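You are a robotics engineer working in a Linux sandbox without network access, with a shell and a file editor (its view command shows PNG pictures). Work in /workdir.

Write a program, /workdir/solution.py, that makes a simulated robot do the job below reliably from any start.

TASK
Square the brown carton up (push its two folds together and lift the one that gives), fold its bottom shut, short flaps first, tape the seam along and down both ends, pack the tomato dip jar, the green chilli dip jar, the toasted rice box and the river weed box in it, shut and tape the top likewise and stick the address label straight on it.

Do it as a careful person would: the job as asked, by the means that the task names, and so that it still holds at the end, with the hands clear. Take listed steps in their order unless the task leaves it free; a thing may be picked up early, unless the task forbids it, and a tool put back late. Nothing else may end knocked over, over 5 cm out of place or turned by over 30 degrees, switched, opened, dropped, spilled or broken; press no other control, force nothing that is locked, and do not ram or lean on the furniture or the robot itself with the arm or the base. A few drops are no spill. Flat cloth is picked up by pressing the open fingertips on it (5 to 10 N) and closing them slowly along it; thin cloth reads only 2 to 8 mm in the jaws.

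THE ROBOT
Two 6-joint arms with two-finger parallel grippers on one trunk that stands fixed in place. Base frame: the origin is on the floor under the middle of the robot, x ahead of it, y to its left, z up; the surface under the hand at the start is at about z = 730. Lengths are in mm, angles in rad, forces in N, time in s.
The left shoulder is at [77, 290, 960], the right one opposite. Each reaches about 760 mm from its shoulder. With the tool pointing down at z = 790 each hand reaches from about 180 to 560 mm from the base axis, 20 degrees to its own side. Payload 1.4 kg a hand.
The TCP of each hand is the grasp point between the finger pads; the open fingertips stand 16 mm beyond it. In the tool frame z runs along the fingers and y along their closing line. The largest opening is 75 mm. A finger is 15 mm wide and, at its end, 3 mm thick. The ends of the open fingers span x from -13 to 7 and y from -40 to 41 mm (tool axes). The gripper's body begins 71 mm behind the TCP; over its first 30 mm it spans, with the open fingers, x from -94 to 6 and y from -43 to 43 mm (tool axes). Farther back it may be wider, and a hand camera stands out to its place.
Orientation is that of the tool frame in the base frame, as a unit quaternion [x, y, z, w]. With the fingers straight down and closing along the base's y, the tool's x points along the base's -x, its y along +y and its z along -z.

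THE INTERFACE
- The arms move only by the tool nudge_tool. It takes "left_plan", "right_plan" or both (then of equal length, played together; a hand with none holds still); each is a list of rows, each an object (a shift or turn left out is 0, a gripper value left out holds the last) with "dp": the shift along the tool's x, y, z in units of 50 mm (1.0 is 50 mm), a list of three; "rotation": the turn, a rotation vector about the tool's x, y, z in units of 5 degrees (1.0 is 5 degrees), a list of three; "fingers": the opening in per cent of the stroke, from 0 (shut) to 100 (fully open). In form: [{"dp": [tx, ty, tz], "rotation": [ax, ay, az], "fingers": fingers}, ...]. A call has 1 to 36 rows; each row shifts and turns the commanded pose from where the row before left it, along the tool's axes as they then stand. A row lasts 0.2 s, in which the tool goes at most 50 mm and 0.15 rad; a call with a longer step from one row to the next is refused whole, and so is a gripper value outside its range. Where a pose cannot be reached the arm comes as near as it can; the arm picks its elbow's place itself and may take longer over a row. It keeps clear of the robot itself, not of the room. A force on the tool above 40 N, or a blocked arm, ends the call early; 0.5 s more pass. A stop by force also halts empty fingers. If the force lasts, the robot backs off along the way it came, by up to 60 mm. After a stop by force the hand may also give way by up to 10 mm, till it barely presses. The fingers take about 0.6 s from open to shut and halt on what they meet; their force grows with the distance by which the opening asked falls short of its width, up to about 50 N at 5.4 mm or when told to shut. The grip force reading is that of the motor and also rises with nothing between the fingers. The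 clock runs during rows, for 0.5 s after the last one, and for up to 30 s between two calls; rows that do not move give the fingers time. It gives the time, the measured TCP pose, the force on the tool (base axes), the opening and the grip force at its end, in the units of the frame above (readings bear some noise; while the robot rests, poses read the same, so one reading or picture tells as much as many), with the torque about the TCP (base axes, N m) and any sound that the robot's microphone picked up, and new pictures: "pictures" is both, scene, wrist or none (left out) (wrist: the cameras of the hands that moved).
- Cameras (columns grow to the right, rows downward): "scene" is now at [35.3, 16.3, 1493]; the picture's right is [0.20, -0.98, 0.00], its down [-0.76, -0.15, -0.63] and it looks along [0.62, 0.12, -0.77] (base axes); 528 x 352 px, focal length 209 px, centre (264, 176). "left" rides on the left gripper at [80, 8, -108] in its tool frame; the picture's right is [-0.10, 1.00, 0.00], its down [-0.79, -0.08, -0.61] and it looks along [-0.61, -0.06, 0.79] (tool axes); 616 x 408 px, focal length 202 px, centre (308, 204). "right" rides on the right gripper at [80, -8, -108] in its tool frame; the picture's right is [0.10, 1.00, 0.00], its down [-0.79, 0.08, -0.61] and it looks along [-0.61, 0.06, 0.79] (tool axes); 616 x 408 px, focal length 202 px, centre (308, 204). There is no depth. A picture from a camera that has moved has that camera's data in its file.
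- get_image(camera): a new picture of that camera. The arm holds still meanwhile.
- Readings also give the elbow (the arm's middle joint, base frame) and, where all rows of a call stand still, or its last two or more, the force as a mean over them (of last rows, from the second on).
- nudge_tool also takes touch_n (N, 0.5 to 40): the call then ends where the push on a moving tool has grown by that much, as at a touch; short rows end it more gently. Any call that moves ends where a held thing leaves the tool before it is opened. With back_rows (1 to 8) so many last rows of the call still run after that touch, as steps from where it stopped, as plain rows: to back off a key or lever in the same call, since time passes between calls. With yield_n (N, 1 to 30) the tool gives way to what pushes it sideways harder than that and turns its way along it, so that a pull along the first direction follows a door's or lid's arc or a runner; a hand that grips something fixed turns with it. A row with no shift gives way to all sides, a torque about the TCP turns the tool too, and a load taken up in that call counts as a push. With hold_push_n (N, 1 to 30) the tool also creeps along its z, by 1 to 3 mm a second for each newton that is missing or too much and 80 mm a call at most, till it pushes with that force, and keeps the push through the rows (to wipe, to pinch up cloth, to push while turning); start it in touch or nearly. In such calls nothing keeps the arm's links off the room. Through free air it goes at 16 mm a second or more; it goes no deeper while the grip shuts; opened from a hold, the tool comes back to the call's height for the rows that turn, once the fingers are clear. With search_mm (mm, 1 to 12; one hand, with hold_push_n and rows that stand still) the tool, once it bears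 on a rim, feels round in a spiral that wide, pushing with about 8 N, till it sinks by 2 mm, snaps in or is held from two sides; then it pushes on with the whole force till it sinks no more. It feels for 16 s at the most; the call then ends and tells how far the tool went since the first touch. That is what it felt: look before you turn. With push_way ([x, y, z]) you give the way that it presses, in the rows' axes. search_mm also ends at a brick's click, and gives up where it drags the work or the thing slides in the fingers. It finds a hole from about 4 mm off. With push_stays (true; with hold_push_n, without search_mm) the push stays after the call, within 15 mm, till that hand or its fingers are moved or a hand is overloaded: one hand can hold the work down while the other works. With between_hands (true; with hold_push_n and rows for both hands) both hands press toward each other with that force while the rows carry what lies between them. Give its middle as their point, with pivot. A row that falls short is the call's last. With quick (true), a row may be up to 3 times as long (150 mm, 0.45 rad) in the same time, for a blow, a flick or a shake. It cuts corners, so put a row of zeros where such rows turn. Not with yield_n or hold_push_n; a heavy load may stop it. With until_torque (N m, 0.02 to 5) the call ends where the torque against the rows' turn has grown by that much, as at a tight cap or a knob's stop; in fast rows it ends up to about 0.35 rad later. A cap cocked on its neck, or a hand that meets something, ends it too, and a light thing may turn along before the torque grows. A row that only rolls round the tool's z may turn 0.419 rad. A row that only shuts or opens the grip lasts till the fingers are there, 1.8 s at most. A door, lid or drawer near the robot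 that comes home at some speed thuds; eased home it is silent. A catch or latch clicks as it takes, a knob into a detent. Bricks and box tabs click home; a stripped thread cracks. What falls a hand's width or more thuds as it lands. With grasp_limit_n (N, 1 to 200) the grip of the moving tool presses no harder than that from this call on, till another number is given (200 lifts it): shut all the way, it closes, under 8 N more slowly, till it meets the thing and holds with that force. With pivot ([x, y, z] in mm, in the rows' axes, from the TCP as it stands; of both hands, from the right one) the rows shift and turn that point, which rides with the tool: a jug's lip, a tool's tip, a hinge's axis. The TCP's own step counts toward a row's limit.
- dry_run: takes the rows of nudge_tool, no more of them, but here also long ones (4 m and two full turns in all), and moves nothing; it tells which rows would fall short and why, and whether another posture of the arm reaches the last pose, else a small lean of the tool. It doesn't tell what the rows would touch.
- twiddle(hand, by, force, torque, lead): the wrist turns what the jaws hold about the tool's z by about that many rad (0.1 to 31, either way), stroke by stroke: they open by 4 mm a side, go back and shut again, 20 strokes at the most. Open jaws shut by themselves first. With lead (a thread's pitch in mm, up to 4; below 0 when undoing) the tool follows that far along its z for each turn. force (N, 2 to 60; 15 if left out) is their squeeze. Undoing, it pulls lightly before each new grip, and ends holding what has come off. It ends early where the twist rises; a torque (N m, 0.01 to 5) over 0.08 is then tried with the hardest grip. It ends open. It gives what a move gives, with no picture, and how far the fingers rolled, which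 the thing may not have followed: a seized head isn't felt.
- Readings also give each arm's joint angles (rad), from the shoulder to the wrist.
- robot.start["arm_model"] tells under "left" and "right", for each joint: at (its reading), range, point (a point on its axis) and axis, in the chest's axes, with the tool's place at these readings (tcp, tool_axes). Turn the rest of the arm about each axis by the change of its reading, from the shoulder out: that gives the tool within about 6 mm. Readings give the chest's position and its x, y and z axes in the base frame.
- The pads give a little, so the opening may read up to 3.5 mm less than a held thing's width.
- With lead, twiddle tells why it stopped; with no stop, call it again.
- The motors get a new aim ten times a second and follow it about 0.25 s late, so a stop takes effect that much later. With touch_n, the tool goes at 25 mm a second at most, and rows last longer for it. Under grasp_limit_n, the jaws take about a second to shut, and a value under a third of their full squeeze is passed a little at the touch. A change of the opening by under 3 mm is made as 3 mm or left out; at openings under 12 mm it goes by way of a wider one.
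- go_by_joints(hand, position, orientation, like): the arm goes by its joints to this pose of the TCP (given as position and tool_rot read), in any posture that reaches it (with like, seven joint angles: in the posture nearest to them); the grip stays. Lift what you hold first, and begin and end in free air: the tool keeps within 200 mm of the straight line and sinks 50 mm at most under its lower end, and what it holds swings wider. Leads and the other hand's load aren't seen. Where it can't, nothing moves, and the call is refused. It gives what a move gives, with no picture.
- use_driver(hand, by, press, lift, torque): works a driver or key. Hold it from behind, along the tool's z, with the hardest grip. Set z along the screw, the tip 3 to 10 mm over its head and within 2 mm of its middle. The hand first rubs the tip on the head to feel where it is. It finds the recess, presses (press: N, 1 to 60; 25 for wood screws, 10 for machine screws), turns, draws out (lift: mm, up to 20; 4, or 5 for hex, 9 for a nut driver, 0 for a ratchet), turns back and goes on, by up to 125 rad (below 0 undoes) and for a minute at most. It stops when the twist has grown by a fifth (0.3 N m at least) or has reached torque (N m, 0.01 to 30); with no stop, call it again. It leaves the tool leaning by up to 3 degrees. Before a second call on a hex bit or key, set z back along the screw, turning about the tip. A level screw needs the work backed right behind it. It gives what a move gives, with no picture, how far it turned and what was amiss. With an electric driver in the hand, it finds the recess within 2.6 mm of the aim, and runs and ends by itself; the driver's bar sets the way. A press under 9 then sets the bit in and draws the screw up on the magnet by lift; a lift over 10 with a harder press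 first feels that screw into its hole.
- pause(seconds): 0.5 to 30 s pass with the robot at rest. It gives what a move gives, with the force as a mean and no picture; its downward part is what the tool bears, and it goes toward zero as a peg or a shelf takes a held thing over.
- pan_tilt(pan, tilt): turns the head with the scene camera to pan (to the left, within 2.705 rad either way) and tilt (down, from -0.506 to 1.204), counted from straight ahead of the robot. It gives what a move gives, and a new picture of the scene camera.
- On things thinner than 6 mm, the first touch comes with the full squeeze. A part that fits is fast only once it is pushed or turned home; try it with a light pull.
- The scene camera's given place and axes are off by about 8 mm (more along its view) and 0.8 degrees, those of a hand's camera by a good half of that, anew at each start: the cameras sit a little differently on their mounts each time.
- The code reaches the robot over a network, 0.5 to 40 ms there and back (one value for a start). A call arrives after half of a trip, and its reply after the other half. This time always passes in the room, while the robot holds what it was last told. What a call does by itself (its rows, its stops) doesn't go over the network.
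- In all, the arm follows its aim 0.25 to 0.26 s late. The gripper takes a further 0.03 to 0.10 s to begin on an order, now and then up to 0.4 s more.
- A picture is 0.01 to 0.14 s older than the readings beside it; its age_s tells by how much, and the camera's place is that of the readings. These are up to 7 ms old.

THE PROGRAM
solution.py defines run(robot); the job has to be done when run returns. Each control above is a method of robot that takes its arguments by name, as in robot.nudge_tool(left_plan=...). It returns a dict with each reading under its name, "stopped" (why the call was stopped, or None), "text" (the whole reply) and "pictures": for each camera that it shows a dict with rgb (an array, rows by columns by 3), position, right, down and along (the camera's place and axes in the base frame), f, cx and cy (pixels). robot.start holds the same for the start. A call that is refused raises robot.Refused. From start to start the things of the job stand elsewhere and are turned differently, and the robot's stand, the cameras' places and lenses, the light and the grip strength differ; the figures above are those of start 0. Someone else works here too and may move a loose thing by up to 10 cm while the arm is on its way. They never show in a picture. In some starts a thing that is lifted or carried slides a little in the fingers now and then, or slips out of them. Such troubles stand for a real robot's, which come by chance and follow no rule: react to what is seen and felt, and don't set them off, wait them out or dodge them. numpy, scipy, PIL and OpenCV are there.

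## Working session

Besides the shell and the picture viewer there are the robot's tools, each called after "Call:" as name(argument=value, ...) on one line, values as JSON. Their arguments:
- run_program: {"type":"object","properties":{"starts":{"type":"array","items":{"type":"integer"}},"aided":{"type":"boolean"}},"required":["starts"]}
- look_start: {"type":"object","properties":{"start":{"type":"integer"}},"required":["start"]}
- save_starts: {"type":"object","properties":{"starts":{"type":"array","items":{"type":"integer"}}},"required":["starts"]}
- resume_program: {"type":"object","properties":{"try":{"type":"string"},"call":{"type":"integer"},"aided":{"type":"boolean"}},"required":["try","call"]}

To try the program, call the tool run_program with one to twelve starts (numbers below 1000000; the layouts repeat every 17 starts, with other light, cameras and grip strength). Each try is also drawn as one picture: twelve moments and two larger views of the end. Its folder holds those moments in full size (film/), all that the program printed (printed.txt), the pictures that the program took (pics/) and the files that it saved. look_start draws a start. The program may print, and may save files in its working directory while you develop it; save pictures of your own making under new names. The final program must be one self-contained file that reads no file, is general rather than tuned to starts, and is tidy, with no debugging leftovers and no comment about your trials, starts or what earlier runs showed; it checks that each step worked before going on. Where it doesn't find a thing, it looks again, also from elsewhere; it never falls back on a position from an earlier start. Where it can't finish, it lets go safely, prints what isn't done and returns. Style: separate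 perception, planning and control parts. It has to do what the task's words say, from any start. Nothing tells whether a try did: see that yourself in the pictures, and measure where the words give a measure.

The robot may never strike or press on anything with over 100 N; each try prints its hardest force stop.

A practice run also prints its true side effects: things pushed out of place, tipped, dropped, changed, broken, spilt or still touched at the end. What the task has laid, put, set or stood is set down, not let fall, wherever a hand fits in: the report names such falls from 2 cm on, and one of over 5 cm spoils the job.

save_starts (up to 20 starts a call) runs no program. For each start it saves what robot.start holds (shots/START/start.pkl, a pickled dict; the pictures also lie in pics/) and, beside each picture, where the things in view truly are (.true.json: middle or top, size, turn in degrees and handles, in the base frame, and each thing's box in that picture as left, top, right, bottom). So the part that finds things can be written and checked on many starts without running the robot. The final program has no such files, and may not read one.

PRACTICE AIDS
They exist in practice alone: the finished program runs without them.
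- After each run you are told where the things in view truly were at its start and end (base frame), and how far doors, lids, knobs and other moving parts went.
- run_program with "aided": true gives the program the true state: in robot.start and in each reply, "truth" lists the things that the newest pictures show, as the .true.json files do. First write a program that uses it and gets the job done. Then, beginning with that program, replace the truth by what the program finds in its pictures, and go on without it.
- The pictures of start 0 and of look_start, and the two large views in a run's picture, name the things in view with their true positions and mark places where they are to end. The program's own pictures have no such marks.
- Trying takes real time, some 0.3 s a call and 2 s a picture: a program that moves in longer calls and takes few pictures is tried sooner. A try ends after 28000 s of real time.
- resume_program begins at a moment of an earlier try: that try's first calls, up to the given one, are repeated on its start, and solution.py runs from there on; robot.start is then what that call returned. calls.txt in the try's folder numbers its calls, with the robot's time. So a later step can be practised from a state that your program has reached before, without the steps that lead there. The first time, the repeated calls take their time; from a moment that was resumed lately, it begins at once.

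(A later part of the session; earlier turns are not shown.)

View /workdir/pics/a.png

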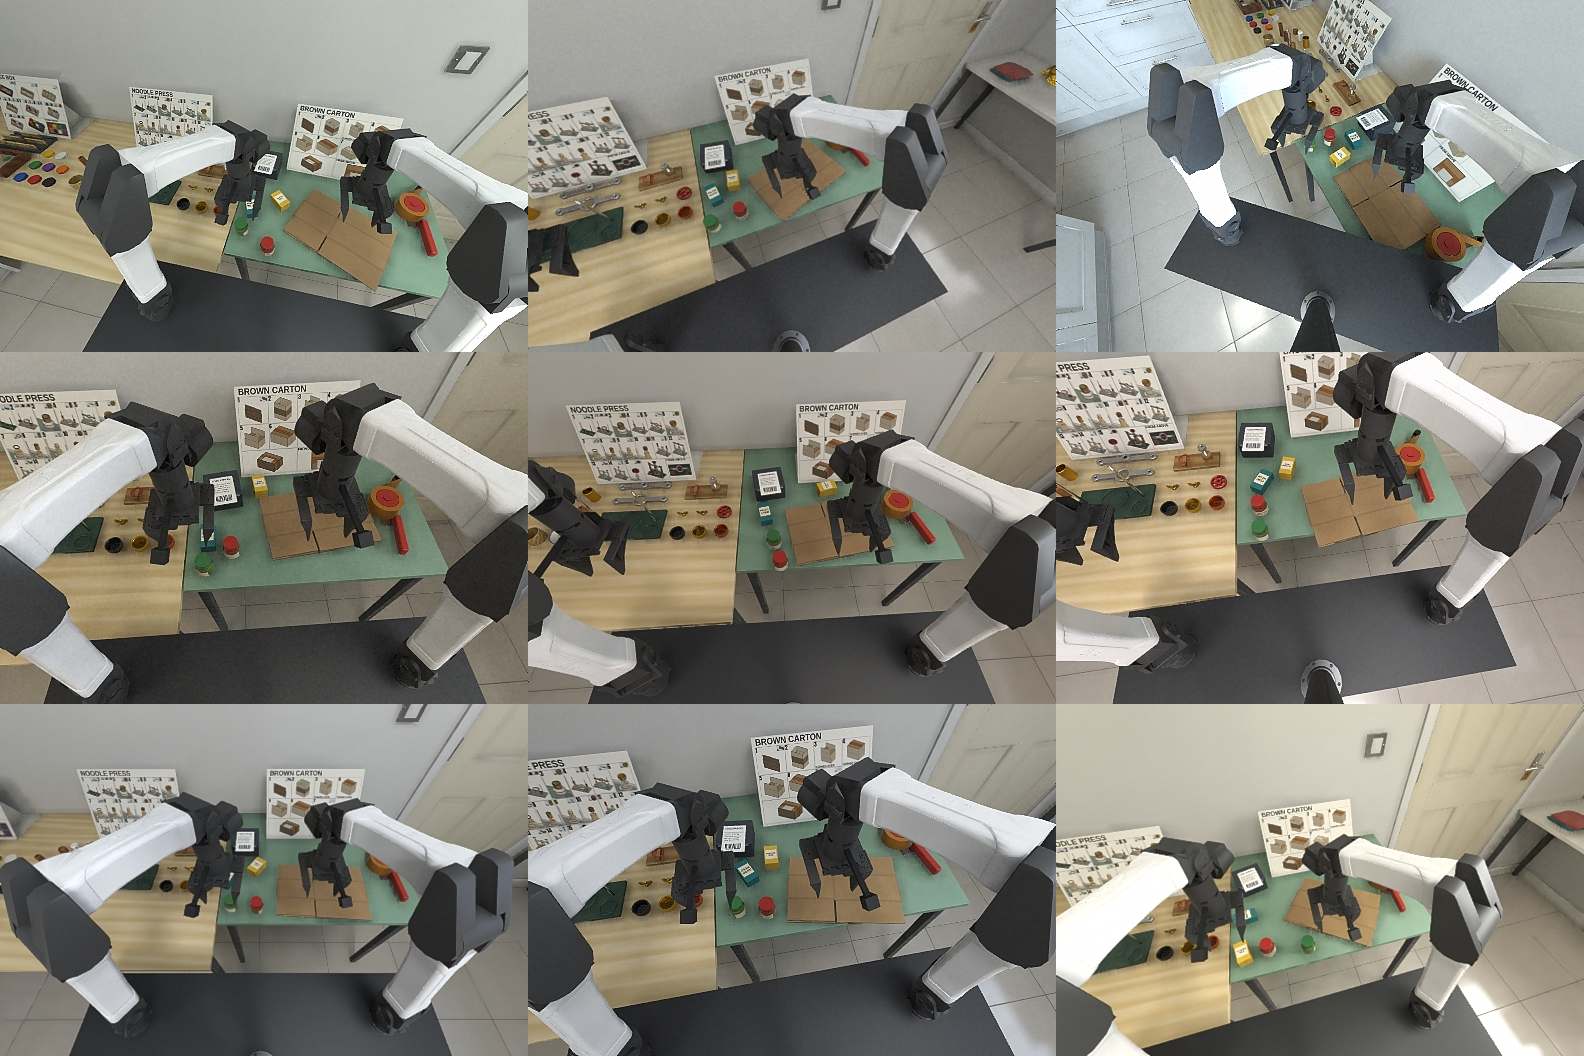

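View /workdir/pics/b.png

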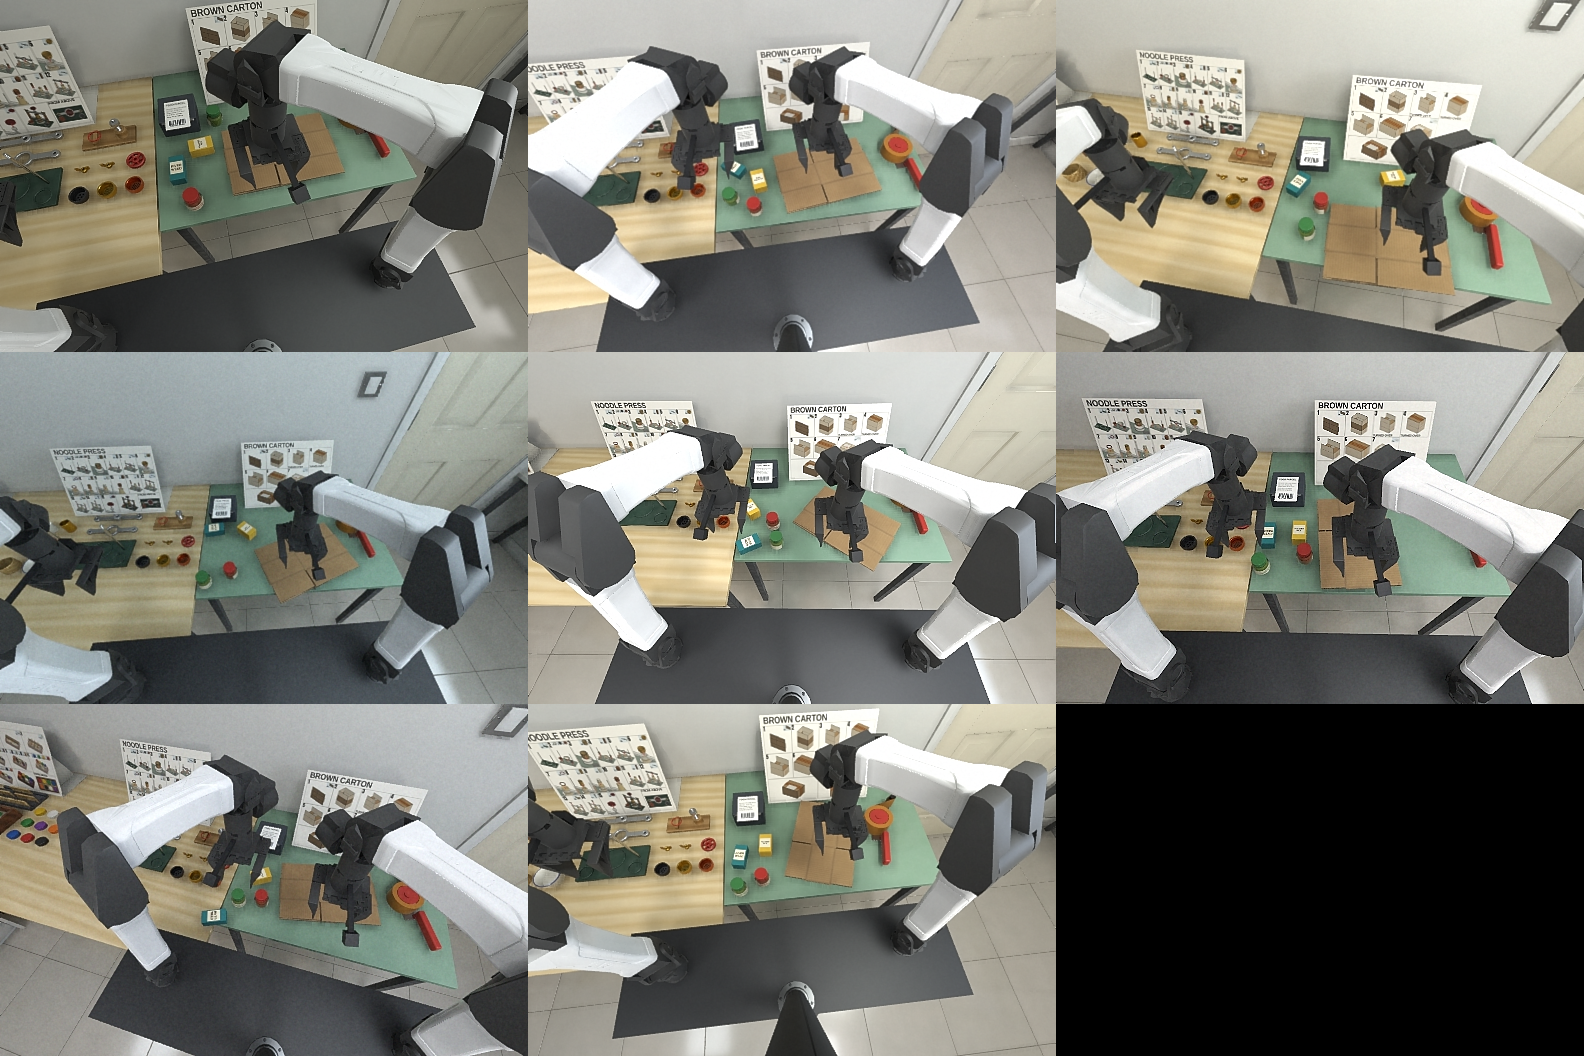

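```bash
cd /workdir; cat > summ.py <<'E'
import json,glob,pickle
for s in range(17):
    d={}
    for c in ['scene','left','right']:
        for t in json.load(open(f'shots/{s}/pics/000_{c}.true.json'))['things']:
            d[t['name']]=t
    o=f'{s:2d} '
    for k,n in [('brown carton inside','in'),('red tape gun','gun'),('address label','lab'),('tomato dip jar','tom'),('green chilli dip jar','grn'),('toasted rice box','rice'),('river weed box','weed')]:
        if k in d:
            t=d[k];c=t.get('centre',t.get('top'))
            o+=f" {n}({c[0]:.0f},{c[1]:.0f}"+(f",{t['yaw']:.0f})" if 'jar' not in k else ')')
    st=pickle.load(open(f'shots/{s}/start.pkl','rb'))
    print(o, 'L',[round(x) for x in st['left_position']],'R',[round(x) for x in st['right_position']], st['pictures']['scene']['position'], st['pictures']['scene']['f'], st['pictures']['left']['f'])
    
E
python3 summ.py; python3 - <<'E'
import json
names=set()
for s in range(17):
    for c in ['scene','left','right']:
        for t in json.load(open(f'/workdir/shots/{s}/pics/000_{c}.true.json'))['things']:
            if t['name'] not in names:
                names.add(t['name'])
                if 'die' not in t['name'] and 'carton' not in t['name'] or 'right' in t['name']: print(s,t)
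E
```

```text
 0  in(417,-109,-115) lab(656,137,-94) tom(304,63) grn(357,173) rice(507,48,-45) weed(459,160,-69) L [304, 141, 959] R [350, -182, 958] [  35.3   16.3 1493. ] 208.9 202.1
 1  in(416,-172,-71) lab(646,74,-97) tom(393,34) grn(379,140) rice(542,31,-97) weed(504,117,-79) L [276, 444, 958] R [302, -141, 960] [  25.6  -27.7 1485.6] 209.1 202.1
 2  in(375,-54,-134) gun(208,-338,-38) lab(672,-19,-135) tom(557,136) grn(502,207) rice(480,70,54) weed(588,36,-48) L [343, 195, 959] R [320, -92, 959] [  20.3   19.3 1477.8] 203.2 202.1
 3  in(481,-142,-83) lab(617,96,-82) tom(425,74) grn(373,153) rice(674,-26,97) weed(474,148,-88) L [304, 140, 1011] R [301, -144, 1025] [  29.3   -4.8 1484.1] 272.5 202.1
 4  in(462,-131,-82) lab(690,48,-82) tom(374,17) grn(457,36) rice(697,-185,14) weed(583,68,-80) L [279, 436, 958] R [290, -165, 985] [  30.3   -4.  1485.2] 236.6 202.1
 5  in(400,-136,-83) lab(736,132,-97) tom(474,133) grn(381,132) rice(627,25,73) weed(582,121,-123) L [265, 458, 958] R [301, -148, 1022] [  19.3  -10.1 1475.3] 243.3 202.1
 6  in(466,-164,-94) lab(710,74,-90) tom(419,20) grn(428,117) rice(609,23,-126) weed(553,143,-113) L [314, 112, 995] R [354, -174, 959] [3.210e+01 8.000e-01 1.487e+03] 213.4 202.1
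 7  in(406,-163,-102) lab(644,84,-97) tom(390,7) grn(409,99) rice(584,-31,-93) weed(537,59,116) L [315, 115, 959] R [295, -155, 990] [  27.3  -13.2 1483. ] 263.4 202.1
 8  in(511,-120,-124) lab(695,117,-74) tom(387,80) grn(360,-62) rice(393,167,-78) weed(544,153,-171) L [304, 141, 1007] R [302, -142, 960] [  36.8  -20.2 1496.1] 217.8 202.1
 9  in(453,-106,-90) lab(660,124,-90) tom(373,111) grn(665,9) rice(557,68,3) weed(488,149,-91) L [265, 461, 958] R [257, -91, 1022] [  21.7  -15.7 1478.3] 270.0 202.1
10  in(384,-120,-83) lab(589,92,-86) tom(320,80) grn(367,161) rice(422,60,99) weed(491,151,-38) L [303, 141, 1017] R [310, -122, 992] [  23.8  -10.  1479.2] 226.1 202.1
11  in(358,-68,-88) lab(669,131,-85) tom(496,73) grn(398,101) rice(643,-155,-161) weed(568,162,66) L [263, 463, 958] R [304, -138, 959] [  34.9   12.8 1491.7] 264.3 202.1
12  in(381,-158,-69) lab(687,130,-91) tom(396,89) grn(366,186) rice(593,24,136) weed(609,168,-173) L [267, 456, 957] R [305, -133, 959] [  34.8   -6.2 1490.5] 203.5 202.1
13  in(530,-128,-127) lab(732,130,-88) tom(510,81) grn(425,62) rice(575,175,-55) weed(416,166,-154) L [350, 182, 959] R [309, -121, 959] [3.0100e+01 5.0000e-01 1.4848e+03] 215.9 202.1
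14  in(573,-68,-177) lab(660,124,-90) tom(422,52) grn(386,187) rice(510,74,-90) weed(500,178,92) L [346, 189, 960] R [259, -84, 988] [3.230e+01 4.000e-01 1.486e+03] 264.0 202.1
15  in(436,-34,-79) lab(641,170,-91) tom(382,130) grn(363,212) rice(481,161,-149) weed(275,273,-158) L [293, 161, 1016] R [262, -72, 1001] [  25.8   19.6 1482.9] 220.7 202.1
16  in(396,-190,-17) lab(611,111,-91) tom(337,76) grn(309,157) rice(473,57,-95) weed(435,154,-101) L [279, 440, 1008] R [301, -144, 960] [  16.    -7.2 1472.4] 219.7 202.1
0 {'name': 'tomato dip jar', 'centre': [304.0, 63.0, 763.0], 'size': [52.0, 52.0, 66.0], 'yaw': -94.0, 'tilt': 0, 'foot_top_z': [730.0, 796.0], 'box': [260, 236, 275, 256]}
0 {'name': 'green chilli dip jar', 'centre': [357.0, 173.0, 763.0], 'size': [52.0, 52.0, 66.0], 'yaw': 62.0, 'tilt': 0, 'foot_top_z': [730.0, 796.0], 'box': [234, 217, 249, 237]}
0 {'name': 'toasted rice box', 'centre': [507.0, 48.0, 750.0], 'size': [45.0, 75.0, 40.0], 'yaw': -45.0, 'tilt': 0, 'foot_top_z': [730.0, 770.0], 'box': [270, 190, 290, 212]}
0 {'name': 'river weed box', 'centre': [459.0, 160.0, 747.0], 'size': [45.0, 85.0, 35.0], 'yaw': -69.0, 'tilt': 0, 'foot_top_z': [730.0, 765.0], 'box': [245, 195, 258, 218]}
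0 {'name': 'address label', 'centre': [656.0, 137.0, 805.0], 'size': [76.0, 114.0, 0.0], 'yaw': -94.0, 'tilt': 0, 'foot_top_z': [804.0, 806.0], 'box': [254, 154, 277, 174]}
2 {'name': 'red tape gun', 'centre': [208.0, -338.0, 759.0], 'size': [307.0, 125.0, 58.0], 'yaw': -38.0, 'tilt': 0, 'foot_top_z': [730.0, 788.0], 'handles': [[124.0, -294.0, 759.0]], 'box': [366, 227, 428, 263]}
3 {'name': 'hand wheel', 'centre': [561.0, 280.0, 737.0], 'size': [58.0, 58.0, 14.0], 'yaw': -90.0, 'tilt': 0, 'foot_top_z': [730.0, 744.0]}
3 {'name': 'label feeder', 'centre': [642.0, 100.0, 767.0], 'size': [120.0, 118.0, 75.0], 'yaw': -82.0, 'tilt': 0, 'foot_top_z': [730.0, 805.0], 'box': [203, 118, 244, 160]}
8 {'name': 'brown carton right bottom flap', 'centre': [378.0, -248.0, 734.0], 'handles': [[366.0, -211.0, 734.0]], 'moves': 'turns', 'axis': [0.55, 0.83, -0.03], 'pivot': [410.0, -269.0, 734.0], 'now': -0.0, 'shut_open': [90.0, 0.0]}
9 {'name': 'wing nut', 'centre': [561.0, 440.0, 740.0], 'size': [42.0, 18.0, 20.0], 'yaw': -90.0, 'tilt': 0, 'foot_top_z': [730.0, 750.0], 'box': [74, 166, 90, 173]}
9 {'name': 'noodle press base', 'centre': [518.0, 630.0, 818.0], 'size': [250.0, 130.0, 176.0], 'yaw': -90.0, 'tilt': 0, 'foot_top_z': [730.0, 906.0], 'box': [0, 153, 63, 214]}
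14 {'name': 'brown carton right wall', 'centre': [396.0, -121.0, 734.0], 'moves': 'turns', 'axis': [-0.06, 1.0, 0.0], 'pivot': [471.0, -117.0, 733.0], 'now': 2.0, 'shut_open': [90.0, 0.0]}
14 {'name': 'brown carton right top flap', 'centre': [401.0, -203.0, 734.0], 'handles': [[403.0, -233.0, 734.0]], 'moves': 'turns', 'axis': [-1.0, -0.06, 0.03], 'pivot': [399.0, -165.0, 734.0], 'now': -0.0, 'shut_open': [90.0, 0.0]}
```

Call:
look_start(start=11)

```text
time: 0.0
left_position: [263.0, 462.8, 958.0]
left_tool_rot: [0.0, 1.0, 0.005, -0.001]
left_ft_force: [-0.1, 1.1, -0.3]
left_moment: [-0.01, 0.01, -0.01]
left_grip_width: 75.0
left_grasp_force: 0.1
left_joint angles: [-0.578, 0.089, 0.0, 1.82, 1.227, 1.581, -0.576]
left_elbow: [97.0, 324.3, 1223.0]
right_position: [304.0, -137.8, 959.0]
right_tool_rot: [0.001, 1.0, 0.002, -0.002]
right_ft_force: [0.3, 0.1, 0.8]
right_moment: [0.0, 0.0, -0.02]
right_grip_width: 75.0
right_grasp_force: 0.2
right_joint angles: [0.51, 0.225, 0.0, 1.658, 1.26, 1.566, 0.511]
right_elbow: [129.0, -261.0, 1217.0]
chest position: [-0.0, 0.1, 960.0]
chest axes: [[1.0, 0.0, 0.0], [0.0, 1.0, 0.0], [0.0, 0.0, 1.0]]
head pan, tilt: [0.157, 0.902]
pictures: runs/002_start11/pics/000_scene.png, runs/002_start11/pics/000_right.png, runs/002_start11/pics/000_left.png
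```

```bash
cd /workdir; cat > solution.py <<'E'
import numpy as np, pickle
from scipy.spatial.transform import Rotation as Ro

def pose(r,h):
    return np.array(r[h+'_position'],float), Ro.from_quat(r[h+'_tool_rot']).as_matrix()
def down(yaw=0,pitch=0):
    return Ro.from_euler('z',yaw,degrees=True).as_matrix()@Ro.from_euler('y',-pitch,degrees=True).as_matrix()@np.diag([-1.,1,-1])
def run(robot):
    r=robot.start
    log=[]
    def go(h,p,R):
        try:
            r=robot.go_by_joints(hand=h,position=list(map(float,p)),orientation=Ro.from_matrix(R).as_quat().tolist())
            print(h,p,r[h+'_position'],r[h+'_joint angles'],r['stopped'])
        except robot.Refused as e: print('refused',p,e)
    def pic(c):
        r=robot.get_image(camera=c); log.append(r); 
    go('left',[250,420,1000],down())
    go('right',[250,-420,1050],down())
    r=robot.pan_tilt(pan=-0.2,tilt=1.0); log.append(r)
    go('right',[480,-420,900],down()); pic('right')
    go('right',[520,-400,860],down()); pic('right')
    go('right',[420,-450,860],down(-40)); pic('right')
    go('right',[560,-150,950],down(0,30)); pic('right')
    go('right',[620,-130,930],down(0,45)); pic('right')
    go('right',[660,-130,900],down(0,45)); pic('right')
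    go('right',[400,-150,900],down(0,0)); pic('right')
    go('right',[250,-420,1050],down())
    go('left',[560,130,900],down()); pic('left')
    go('left',[560,130,840],down(0,20)); pic('left')
    pickle.dump(log,open('log.pkl','wb'))
E
```

```text
(no output)
```

Call:
run_program(starts=[11], aided=true)

```text
start 11: the program ran to its end; ended at 11 s after 22 calls; force stops 0; side effects: none; picture: runs/003_start11/film.png
truly, at the start (base frame, mm): brown carton middle [400.0, -66.0, 732.0], turned -88.0 degrees; tomato dip jar middle [496.0, 73.0, 763.0], turned 179.0 degrees; brown carton inside top [358.0, -68.0, 808.0], turned -88.0 degrees; green chilli dip jar middle [398.0, 101.0, 763.0], turned 28.0 degrees; toasted rice box middle [643.0, -155.0, 750.0], turned -161.0 degrees; river weed box middle [568.0, 162.0, 747.0], turned 66.0 degrees; address label middle [669.0, 131.0, 805.0], turned -85.0 degrees; brown carton back bottom flap middle [319.0, -219.0, 741.0], turned to 0.0 degrees (shut 90.0, open 0.0); brown carton front bottom flap middle [314.0, -69.0, 732.0], turned to 0.0 degrees (shut 90.0, open 0.0); brown carton left bottom flap middle [316.0, -39.0, 738.0], turned to 0.0 degrees (shut 90.0, open 0.0); brown carton back wall middle [405.0, -216.0, 741.0], turned to 178.0 degrees (shut 90.0, open 0.0); brown carton left wall middle [399.0, -36.0, 738.0], turned to 2.0 degrees (shut 90.0, open 0.0); brown carton back top flap middle [492.0, -213.0, 741.0], turned to 0.0 degrees (shut 90.0, open 0.0); black die middle [466.0, 440.0, 742.0], turned -90.0 degrees; brown carton front top flap middle [486.0, -63.0, 732.0], turned to 0.0 degrees (shut 90.0, open 0.0); brown carton left top flap middle [481.0, -33.0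, 738.0], turned to 0.0 degrees (shut 90.0, open 0.0)
truly, at the end (base frame, mm): tomato dip jar middle [496.0, 73.0, 763.0], turned 179.0 degrees; brown carton inside top [358.0, -68.0, 808.0], turned -88.0 degrees; green chilli dip jar middle [398.0, 101.0, 763.0], turned 28.0 degrees; toasted rice box middle [643.0, -155.0, 750.0], turned -161.0 degrees; river weed box middle [568.0, 162.0, 747.0], turned 66.0 degrees; address label middle [669.0, 131.0, 805.0], turned -85.0 degrees; label feeder middle [695.0, 133.0, 767.0], turned -85.0 degrees; brown carton back wall middle [405.0, -216.0, 741.0], turned to 178.0 degrees (shut 90.0, open 0.0); hand wheel middle [561.0, 280.0, 737.0], turned -90.0 degrees; brown carton back bottom flap middle [319.0, -219.0, 741.0], turned to 0.0 degrees (shut 90.0, open 0.0); brown carton back top flap middle [492.0, -213.0, 741.0], turned to 0.0 degrees (shut 90.0, open 0.0); brown carton left wall middle [399.0, -36.0, 738.0], turned to 2.0 degrees (shut 90.0, open 0.0); brown carton left top flap middle [481.0, -33.0, 738.0], turned to 0.0 degrees (shut 90.0, open 0.0); copper die middle [466.0, 280.0, 742.0], turned -90.0 degrees; brown carton front bottom flap middle [314.0, -69.0, 732.0], turned to 0.0 degrees (shut 90.0, open 0.0); brown carton front top flap middle [486.0, -63.0, 732.0], turned to 0.0 degrees (shut 90.0, open 0.0)
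truly, parts that move: brown carton back bottom flap turns from 90 (shut) to 0 (open) degrees: 0 at the start, 0 to 0 on the way, 0 at the end; brown carton front bottom flap turns from 90 (shut) to 0 (open) degrees: 0 at the start, 0 to 0 on the way, 0 at the end; brown carton left bottom flap turns from 90 (shut) to 0 (open) degrees: 0 at the start, 0 to 0 on the way, 0 at the end; brown carton back wall turns from 90 (shut) to 0 (open) degrees: 178 at the start, 178 to 178 on the way, 178 at the end; brown carton left wall turns from 90 (shut) to 0 (open) degrees: 2 at the start, 2 to 2 on the way, 2 at the end; brown carton back top flap turns from 90 (shut) to 0 (open) degrees: 0 at the start, 0 to 0 on the way, 0 at the end; brown carton front top flap turns from 90 (shut) to 0 (open) degrees: 0 at the start, 0 to 0 on the way, 0 at the end; brown carton left top flap turns from 90 (shut) to 0 (open) degrees: 0 at the start, 0 to 0 on the way, 0 at the end
left [250, 420, 1000] [249.9, 420.7, 998.5] [-0.475, -0.028, 0.0, 1.78, 1.395, 1.574, -0.476] None
refused [250, -420, 1050] it found no way there; nothing moved
right [480, -420, 900] [478.4, -426.3, 901.5] [-0.265, 0.897, 0.0, 0.845, 1.393, 1.578, -0.25] None
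right [520, -400, 860] [515.8, -401.5, 860.2] [-0.197, 1.196, 0.0, 0.445, 1.518, 1.578, -0.197] None
right [420, -450, 860] [416.0, -448.9, 853.6] [-0.424, 0.698, 0.0, 1.391, 1.07, 1.578, 0.269] None
right [560, -150, 950] [558.0, -142.7, 947.2] [0.332, 0.714, 0.0, 1.025, 0.906, 1.723, 0.278] None
right [620, -130, 930] [620.7, -131.9, 933.6] [0.339, 0.75, 0.0, 1.129, 0.504, 1.803, 0.251] None
right [660, -130, 900] [658.5, -128.1, 900.4] [0.323, 0.965, 0.0, 0.874, 0.545, 1.796, 0.232] None
right [400, -150, 900] [399.8, -151.1, 899.1] [0.372, 0.579, 0.0, 1.398, 1.169, 1.573, 0.368] None
refused [250, -420, 1050] it found no way there; nothing moved
refused [560, 130, 900] it found no way there; nothing moved
left [560, 130, 840] [555.9, 123.5, 837.7] [0.351, 0.974, 0.0, 0.951, 0.89, 1.682, 0.318] None
```

```bash
cd /workdir; ls runs/003_start11 runs/003_start11/pics runs/003_start11/film; cat runs/003_start11/calls.txt | cut -c1-200; cat > mont.py <<'E'
import sys
from PIL import Image, ImageDraw
import os
# usage: mont.py out cols scale files...
out,cols,sc=sys.argv[1],int(sys.argv[2]),float(sys.argv[3]); fs=sys.argv[4:]
ims=[Image.open(f).convert('RGB') for f in fs]
ims=[i.resize((int(i.width*sc),int(i.height*sc)),Image.LANCZOS) for i in ims]
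w=max(i.width for i in ims);h=max(i.height for i in ims)
W=Image.new('RGB',(w*cols,h*((len(ims)+cols-1)//cols)))
d=ImageDraw.Draw(W)
for k,i in enumerate(ims):
    W.paste(i,((k%cols)*w,(k//cols)*h)); d.text(((k%cols)*w+3,(k//cols)*h+3),os.path.basename(fs[k]),fill=(255,255,0))
W.save(out)
E
python3 mont.py pics/a.png 3 1 $(ls runs/003_start11/pics/*.png | grep -v 000_)
```

```text
runs/003_start11:
calls.txt
film
film.png
log.pkl
pics
printed.txt
solution.py

runs/003_start11/film:
00_0s.png
01_0s.png
02_2s.png
03_2s.png
04_2s.png
05_2s.png
06_8s.png
07_8s.png
08_8s.png
09_8s.png
10_11s.png
11_11s.png

runs/003_start11/pics:
000_left.json
000_left.png
000_right.json
000_right.png
000_scene.json
000_scene.png
003_scene.json
003_scene.png
005_right.json
005_right.png
007_right.json
007_right.png
009_right.json
009_right.png
011_right.json
011_right.png
014_right.json
014_right.png
016_right.json
016_right.png
018_right.json
018_right.png
021_left.json
021_left.png
023_left.json
023_left.png
1 0.8 s go_by_joints
2 2.1 s pan_tilt
3 3.3 s go_by_joints
4 3.4 s get_image
5 4.3 s go_by_joints
6 4.3 s get_image
7 5.7 s go_by_joints
8 5.7 s get_image
9 6.9 s go_by_joints
10 6.9 s get_image
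11 7.8 s go_by_joints
12 7.8 s get_image
13 8.7 s go_by_joints
14 8.7 s get_image
15 9.7 s go_by_joints
16 9.7 s get_image
17 9.8 s get_image
18 11.2 s go_by_joints
19 11.2 s get_image
```

View /workdir/pics/a.png

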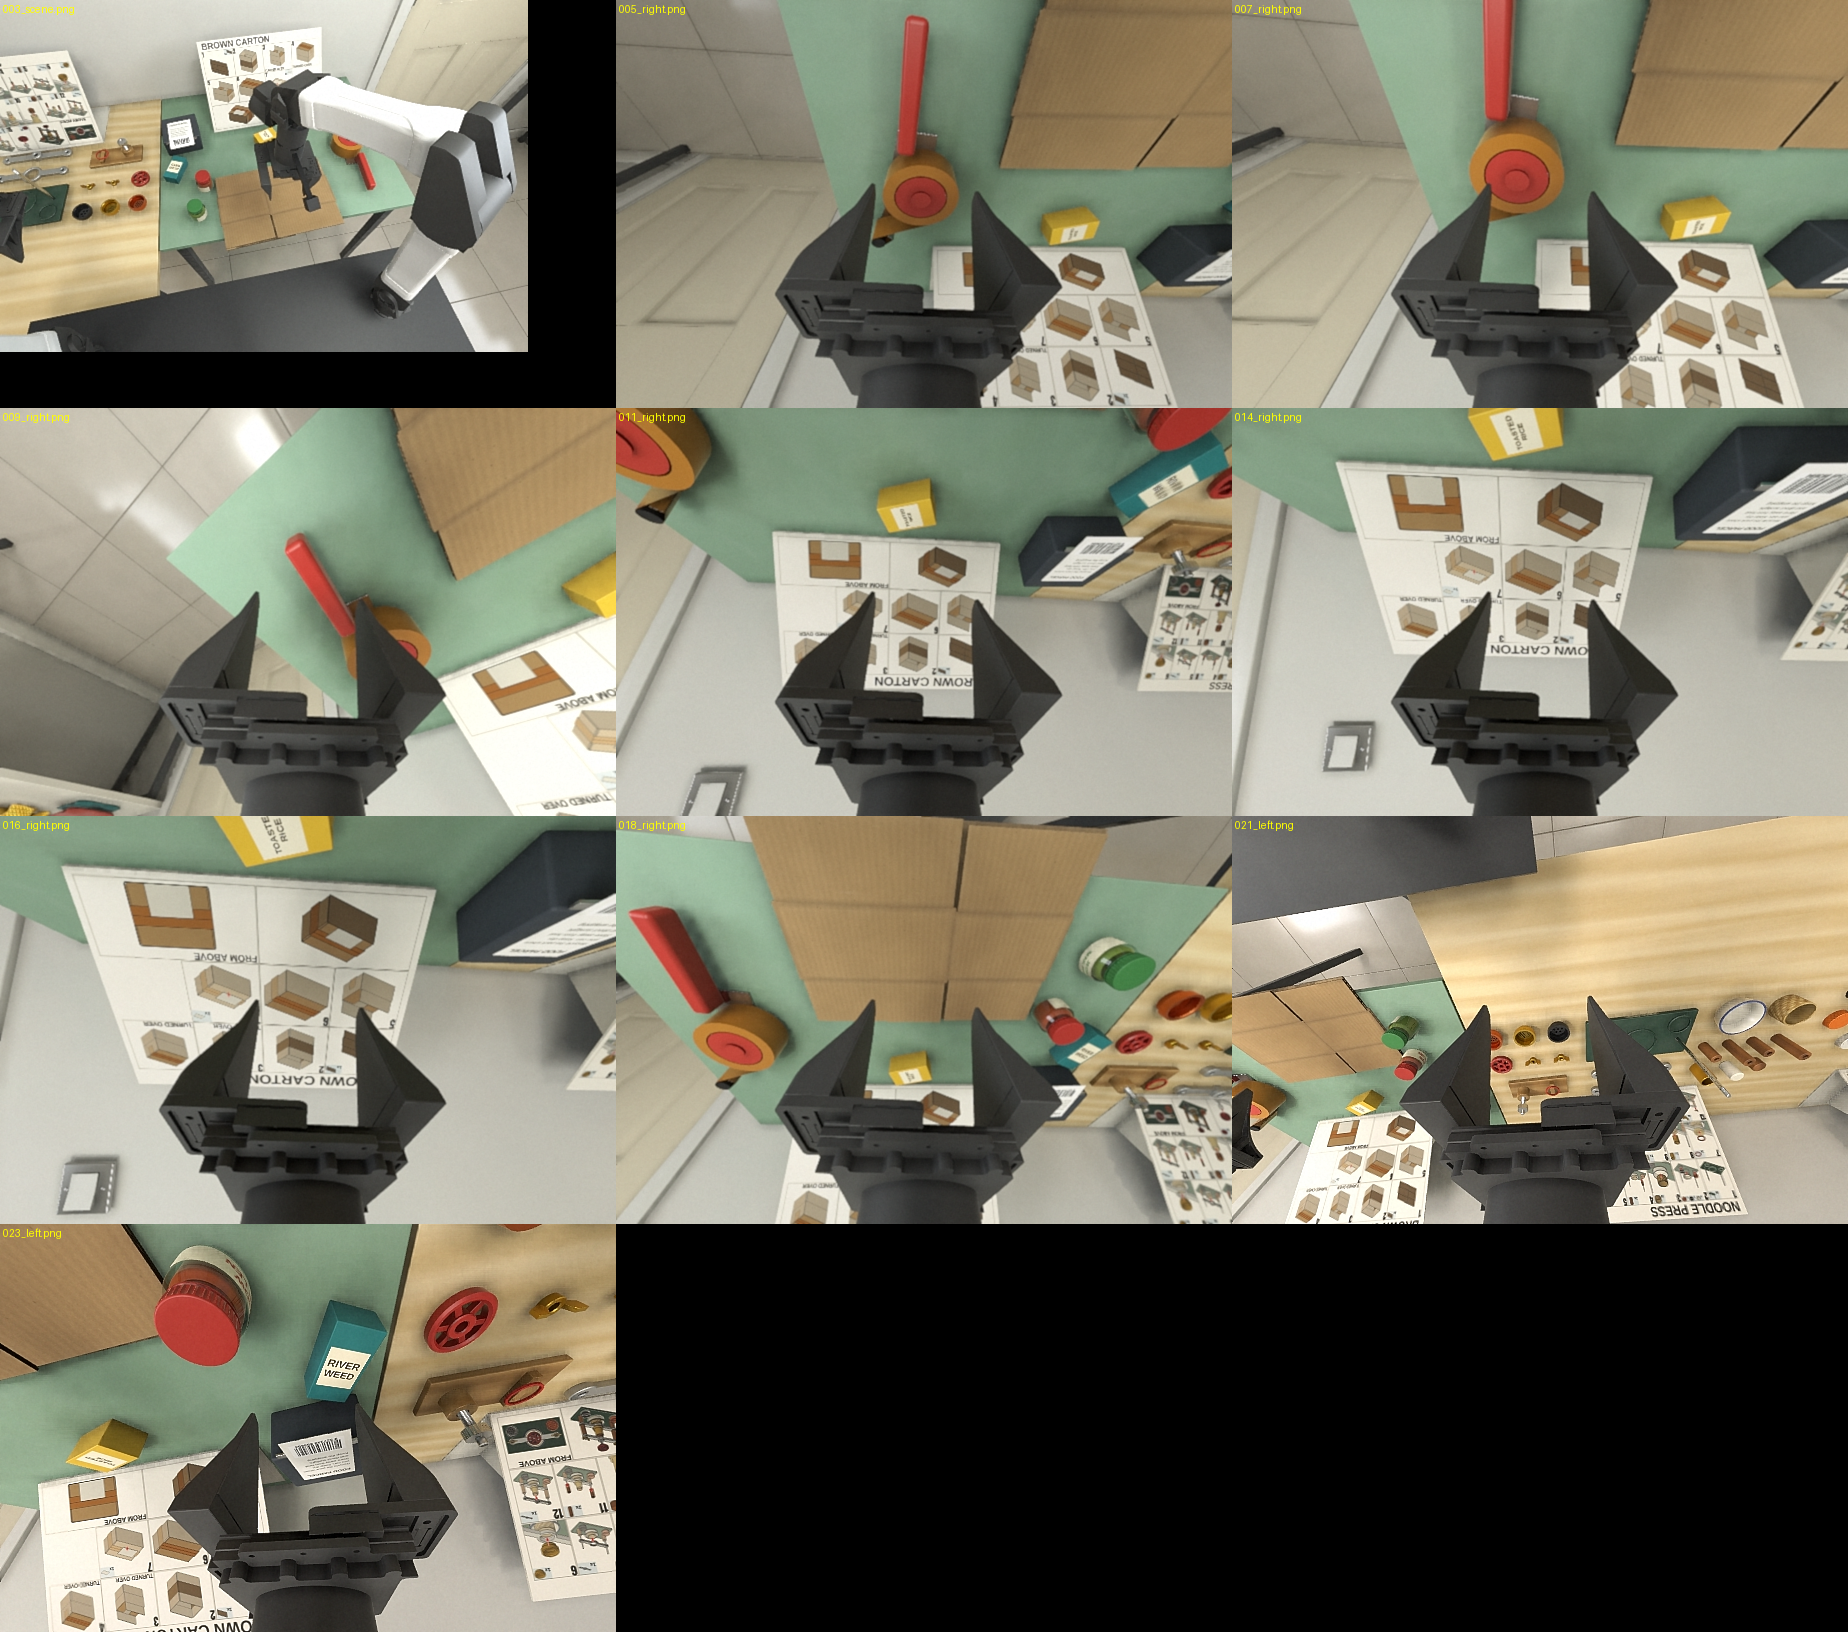

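View /workdir/runs/003_start11/film.png

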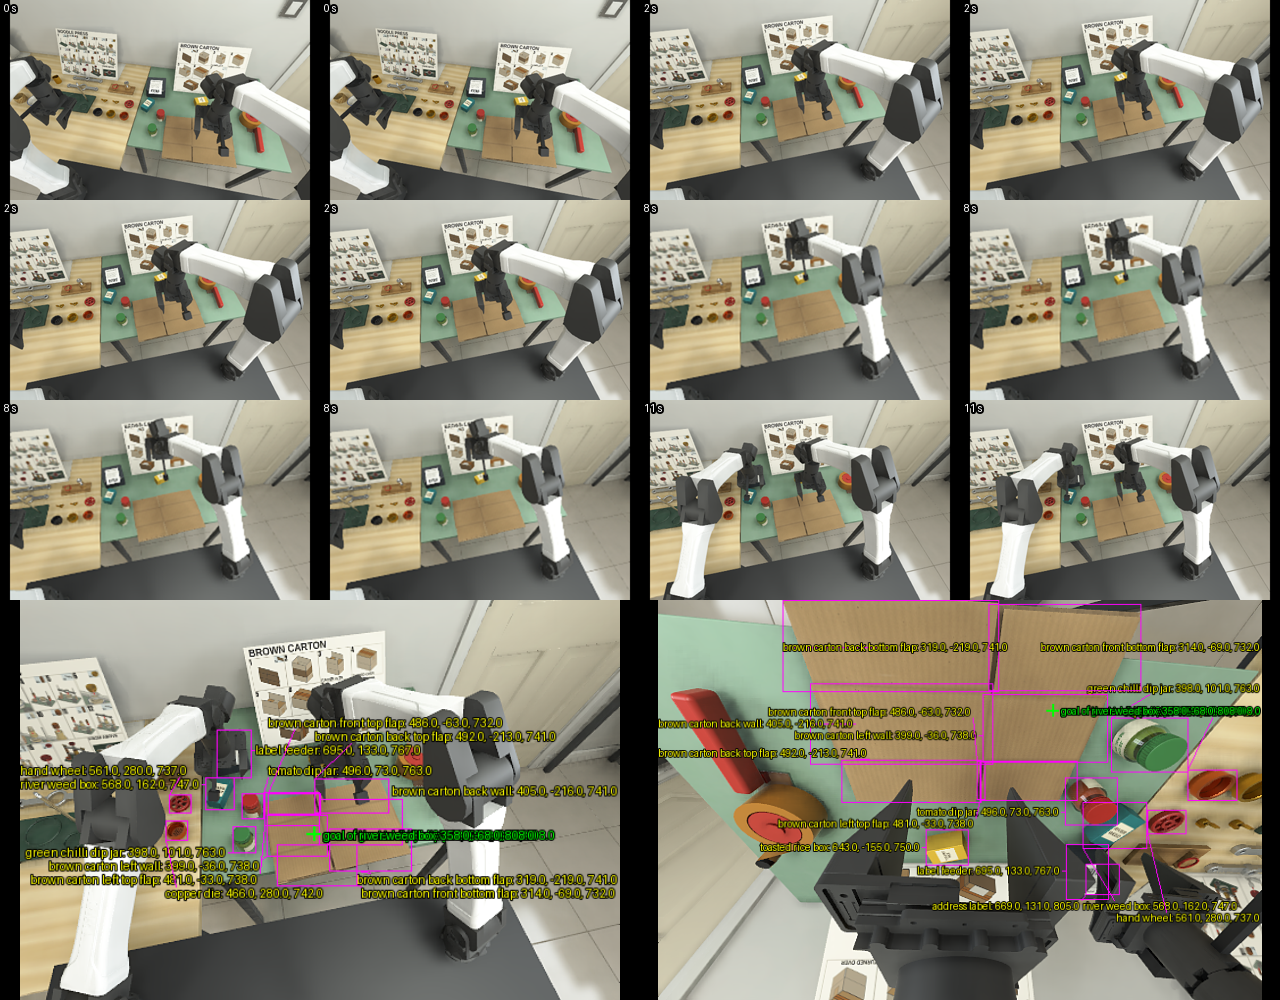

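```bash
cd /workdir; cat > kin.py <<'E'
import numpy as np
from scipy.spatial.transform import Rotation as Ro
def rot(axis,a):
    x,y,z=axis; c,s=np.cos(a),np.sin(a); C=1-c
    return np.array([[c+x*x*C,x*y*C-z*s,x*z*C+y*s],[y*x*C+z*s,c+y*y*C,y*z*C-x*s],[z*x*C-y*s,z*y*C+x*s,c+z*z*C]])
class Kin:
    def __init__(s,m,chest=(0,0,960)):
        idx=[0,1,3,4,5,6]
        s.q0=np.array(m['at'])[idx]; s.lim=np.array(m['range'])[idx]
        s.pt=np.array(m['point'])[idx]+chest; s.ax=np.array(m['axis'])[idx]; s.ax/=np.linalg.norm(s.ax,axis=1)[:,None]
        s.p0=np.array(m['tcp'])+chest; s.R0=Ro.from_matrix(np.array(m['tool_axes']).T).as_matrix()
    def fk(s,q,full=False):
        R=np.eye(3);t=np.zeros(3);P=[];A=[]
        for i in range(6):
            P.append(R@s.pt[i]+t);A.append(R@s.ax[i])
            Ri=rot(s.ax[i],q[i]-s.q0[i]); t=t+R@(s.pt[i]-Ri@s.pt[i]); R=R@Ri
        if full: return R@s.p0+t,R@s.R0,np.array(P),np.array(A)
        return R@s.p0+t,R@s.R0
    def ik(s,p,R,q=None,it=60):
        q=s.q0.copy() if q is None else np.array(q,float)
        for _ in range(it):
            pp,RR,P,A=s.fk(q,True)
            e=np.r_[p-pp,200*Ro.from_matrix(R@RR.T).as_rotvec()]
            if np.abs(e).max()<0.05: break
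            J=np.vstack([np.cross(A,pp-P).T,200*A.T])
            d=np.linalg.solve(J.T@J+100*np.eye(6),J.T@e)
            d*=min(1,0.4/np.abs(d).max())
            q=np.clip(q+d,s.lim[:,0],s.lim[:,1])
        return q,np.linalg.norm(e)
def down(yaw=0,pitch=0,roll=0):
    return Ro.from_euler('z',yaw,degrees=True).as_matrix()@Ro.from_euler('y',-pitch,degrees=True).as_matrix()@np.diag([-1.,1,-1])@Ro.from_euler('z',roll,degrees=True).as_matrix()
E
python3 - <<'E'
import pickle,numpy as np
from kin import *
np.set_printoptions(precision=2,suppress=True)
d=pickle.load(open('shots/11/start.pkl','rb'))
K={h:Kin(d['arm_model'][h]) for h in('left','right')}
for h in K:
  p,R,P,A=K[h].fk(np.array([0,0,np.pi/2,0,np.pi/2,0]),True); print(p);print(R);print(P);print(A)
log=pickle.load(open('runs/003_start11/log.pkl','rb'))
print(log[1].keys())
for r in log:
    if 'right_joint angles' in r:
        q=np.array(r['right_joint angles'])[[0,1,3,4,5,6]]
        print(K['right'].fk(q)[0]-r['right_position'])
print([t for t in log[2]['truth']])
E
```

```text
[ 565.24  300.04 1239.97]
[[ 0. -0.  1.]
 [ 0.  1.  0.]
 [-1.  0.  0.]]
[[  60.    300.    919.1 ]
 [  80.03  299.97  960.  ]
 [  80.05  299.98 1223.96]
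 [ 324.97  299.99 1283.93]
 [ 398.96  300.04 1323.45]
 [ 434.27  299.97 1283.97]]
[[ 0.  0. -1.]
 [-0.  1.  0.]
 [-0.  1.  0.]
 [-0.  1.  0.]
 [-0. -0.  1.]
 [-1. -0. -0.]]
[ 565.34 -299.96 1240.08]
[[ 0.  0.  1.]
 [-0.  1. -0.]
 [-1. -0.  0.]]
[[  60.   -300.    919.1 ]
 [  79.97 -299.93  960.  ]
 [  80.04 -299.97 1224.  ]
 [ 324.99 -300.   1284.05]
 [ 399.05 -300.02 1323.52]
 [ 434.29 -299.99 1284.04]]
[[ 0.  0.  1.]
 [-0.  1.  0.]
 [-0.  1. -0.]
 [-0.  1.  0.]
 [ 0.  0. -1.]
 [ 1. -0.  0.]]
dict_keys(['stopped', 'text', 'taken', 'truth', 'pictures'])
[-0.32 -0.06  0.05]
[{'name': 'brown carton', 'centre': [400.0, -66.0, 732.0], 'size': [210.0, 96.0, 4.0], 'yaw': -88.0, 'tilt': 0, 'foot_top_z': [730.0, 733.0]}, {'name': 'tomato dip jar', 'centre': [496.0, 73.0, 763.0], 'size': [52.0, 52.0, 66.0], 'yaw': 179.0, 'tilt': 0, 'foot_top_z': [730.0, 796.0]}, {'name': 'brown carton inside', 'top': [358.0, -68.0, 808.0], 'size': [198.0, 138.0], 'yaw': -88.0}, {'name': 'green chilli dip jar', 'centre': [398.0, 101.0, 763.0], 'size': [52.0, 52.0, 66.0], 'yaw': 28.0, 'tilt': 0, 'foot_top_z': [730.0, 796.0]}, {'name': 'toasted rice box', 'centre': [643.0, -155.0, 750.0], 'size': [45.0, 75.0, 40.0], 'yaw': -161.0, 'tilt': 0, 'foot_top_z': [730.0, 770.0]}, {'name': 'river weed box', 'centre': [568.0, 162.0, 747.0], 'size': [45.0, 85.0, 35.0], 'yaw': 66.0, 'tilt': 0, 'foot_top_z': [730.0, 765.0]}, {'name': 'address label', 'centre': [669.0, 131.0, 805.0], 'size': [76.0, 114.0, 0.0], 'yaw': -85.0, 'tilt': 0, 'foot_top_z': [804.0, 806.0]}, {'name': 'red tape gun', 'centre': [527.0, -437.0, 759.0], 'size': [307.0, 125.0, 58.0], 'yaw': -5.0, 'tilt': 0, 'foot_top_z': [730.0, 788.0], 'handles': [[433.0, -446.0, 759.0]]}, {'name': 'brown carton right top flap', 'centre': [489.0, -243.0, 734.0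], 'handles': [[519.0, -242.0, 734.0]], 'moves': 'turns', 'axis': [0.04, -1.0, 0.03], 'pivot': [451.0, -244.0, 734.0], 'now': -0.0, 'shut_open': [90.0, 0.0]}, {'name': 'brown carton back top flap', 'centre': [492.0, -213.0, 741.0], 'handles': [[521.0, -212.0, 741.0]], 'moves': 'turns', 'axis': [-0.04, 1.0, 0.0], 'pivot': [453.0, -214.0, 741.0], 'now': 0.0, 'shut_open': [90.0, 0.0]}, {'name': 'brown carton right wall', 'centre': [406.0, -246.0, 734.0], 'moves': 'turns', 'axis': [-1.0, -0.04, 0.0], 'pivot': [404.0, -171.0, 733.0], 'now': 2.0, 'shut_open': [90.0, 0.0]}, {'name': 'brown carton back wall', 'centre': [405.0, -216.0, 741.0], 'moves': 'turns', 'axis': [-1.0, -0.04, 0.0], 'pivot': [409.0, -321.0, 739.0], 'now': 178.0, 'shut_open': [90.0, 0.0]}, {'name': 'brown carton back bottom flap', 'centre': [319.0, -219.0, 741.0], 'handles': [[290.0, -254.0, 741.0]], 'moves': 'turns', 'axis': [0.04, -1.0, 0.0], 'pivot': [357.0, -218.0, 741.0], 'now': 0.0, 'shut_open': [90.0, 0.0]}, {'name': 'black die', 'centre': [466.0, 440.0, 742.0], 'size': [52.0, 52.0, 24.0], 'yaw': -90.0, 'tilt': 0, 'foot_top_z': [730.0, 754.0]}, {'name': 'brass die', 'centre': [466.0, 360.0, 742.0], 'size': [52.0, 52.0, 24.0], 'yaw': -90.0, 'tilt': 0, 'foot_top_z': [730.0, 754.0]}, {'name': 'copper die', 'centre': [466.0, 280.0, 742.0], 'size': [52.0, 52.0, 24.0], 'yaw': -90.0, 'tilt': 0, 'foot_top_z': [730.0, 754.0]}]
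```

```bash
cd /workdir; cat > x1.py <<'E'
import pickle
def run(robot):
    r=robot.start
    log=[]
    np.set_printoptions(precision=1,suppress=True)
    def go(h,p,R):
        try:
            r=robot.go_by_joints(hand=h,position=list(map(float,p)),orientation=Ro.from_matrix(R).as_quat().tolist())
            print(h,p,r[h+'_position'],r[h+'_joint angles'],r['stopped'])
        except robot.Refused as e: print('refused',p,e)
    def pic(c):
        r=robot.get_image(camera=c); log.append(r); 
    def nud(**k):
        r=robot.nudge_tool(**k); print(k if len(str(k))<200 else '',r['time'],r['right_position'],r['right_ft_force'],r['right_joint angles'],r['stopped']); return r
    r=nud(right_plan=[{'dp':[0,0,0]}]); print(r['text'])
    for i in range(4): nud(right_plan=[{'dp':[0,0,0]}])
    for i in range(6): nud(right_plan=[{'dp':[-.04,0,0]}])
    for i in range(6): nud(right_plan=[{'dp':[.04,0,0]}])
    for i in range(4): nud(right_plan=[{'dp':[0,0.04,0]}])
    for i in range(4): nud(right_plan=[{'dp':[0,0,0.04]}])
    nud(right_plan=[{'fingers':0}])
    go('right',[640,-150,960],down(0,55)); pic('right')
    go('right',[700,-150,1000],down(0,55)); pic('right')
    go('right',[700,-100,1060],down(0,55)); pic('right')
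    go('right',[700,-220,1060],down(0,55)); pic('right')
    go('right',[690,-150,930],down(0,55)); pic('right')
    go('right',[560,-300,930],down(0,30))
    go('right',[690,-450,830],down(0,20)); pic('right')
    go('right',[600,-440,830],down(0,0)); pic('right')
    go('right',[620,-400,810],down(70,0)); pic('right')
    go('right',[620,-480,810],down(-70,0)); pic('right')
    go('right',[540,-480,820],down(-90,0)); pic('right')
    go('right',[540,-400,820],down(90,0)); pic('right')
    pickle.dump(log,open('log.pkl','wb'))
E
cat kin.py x1.py > solution.py
```

```text
(no output)
```

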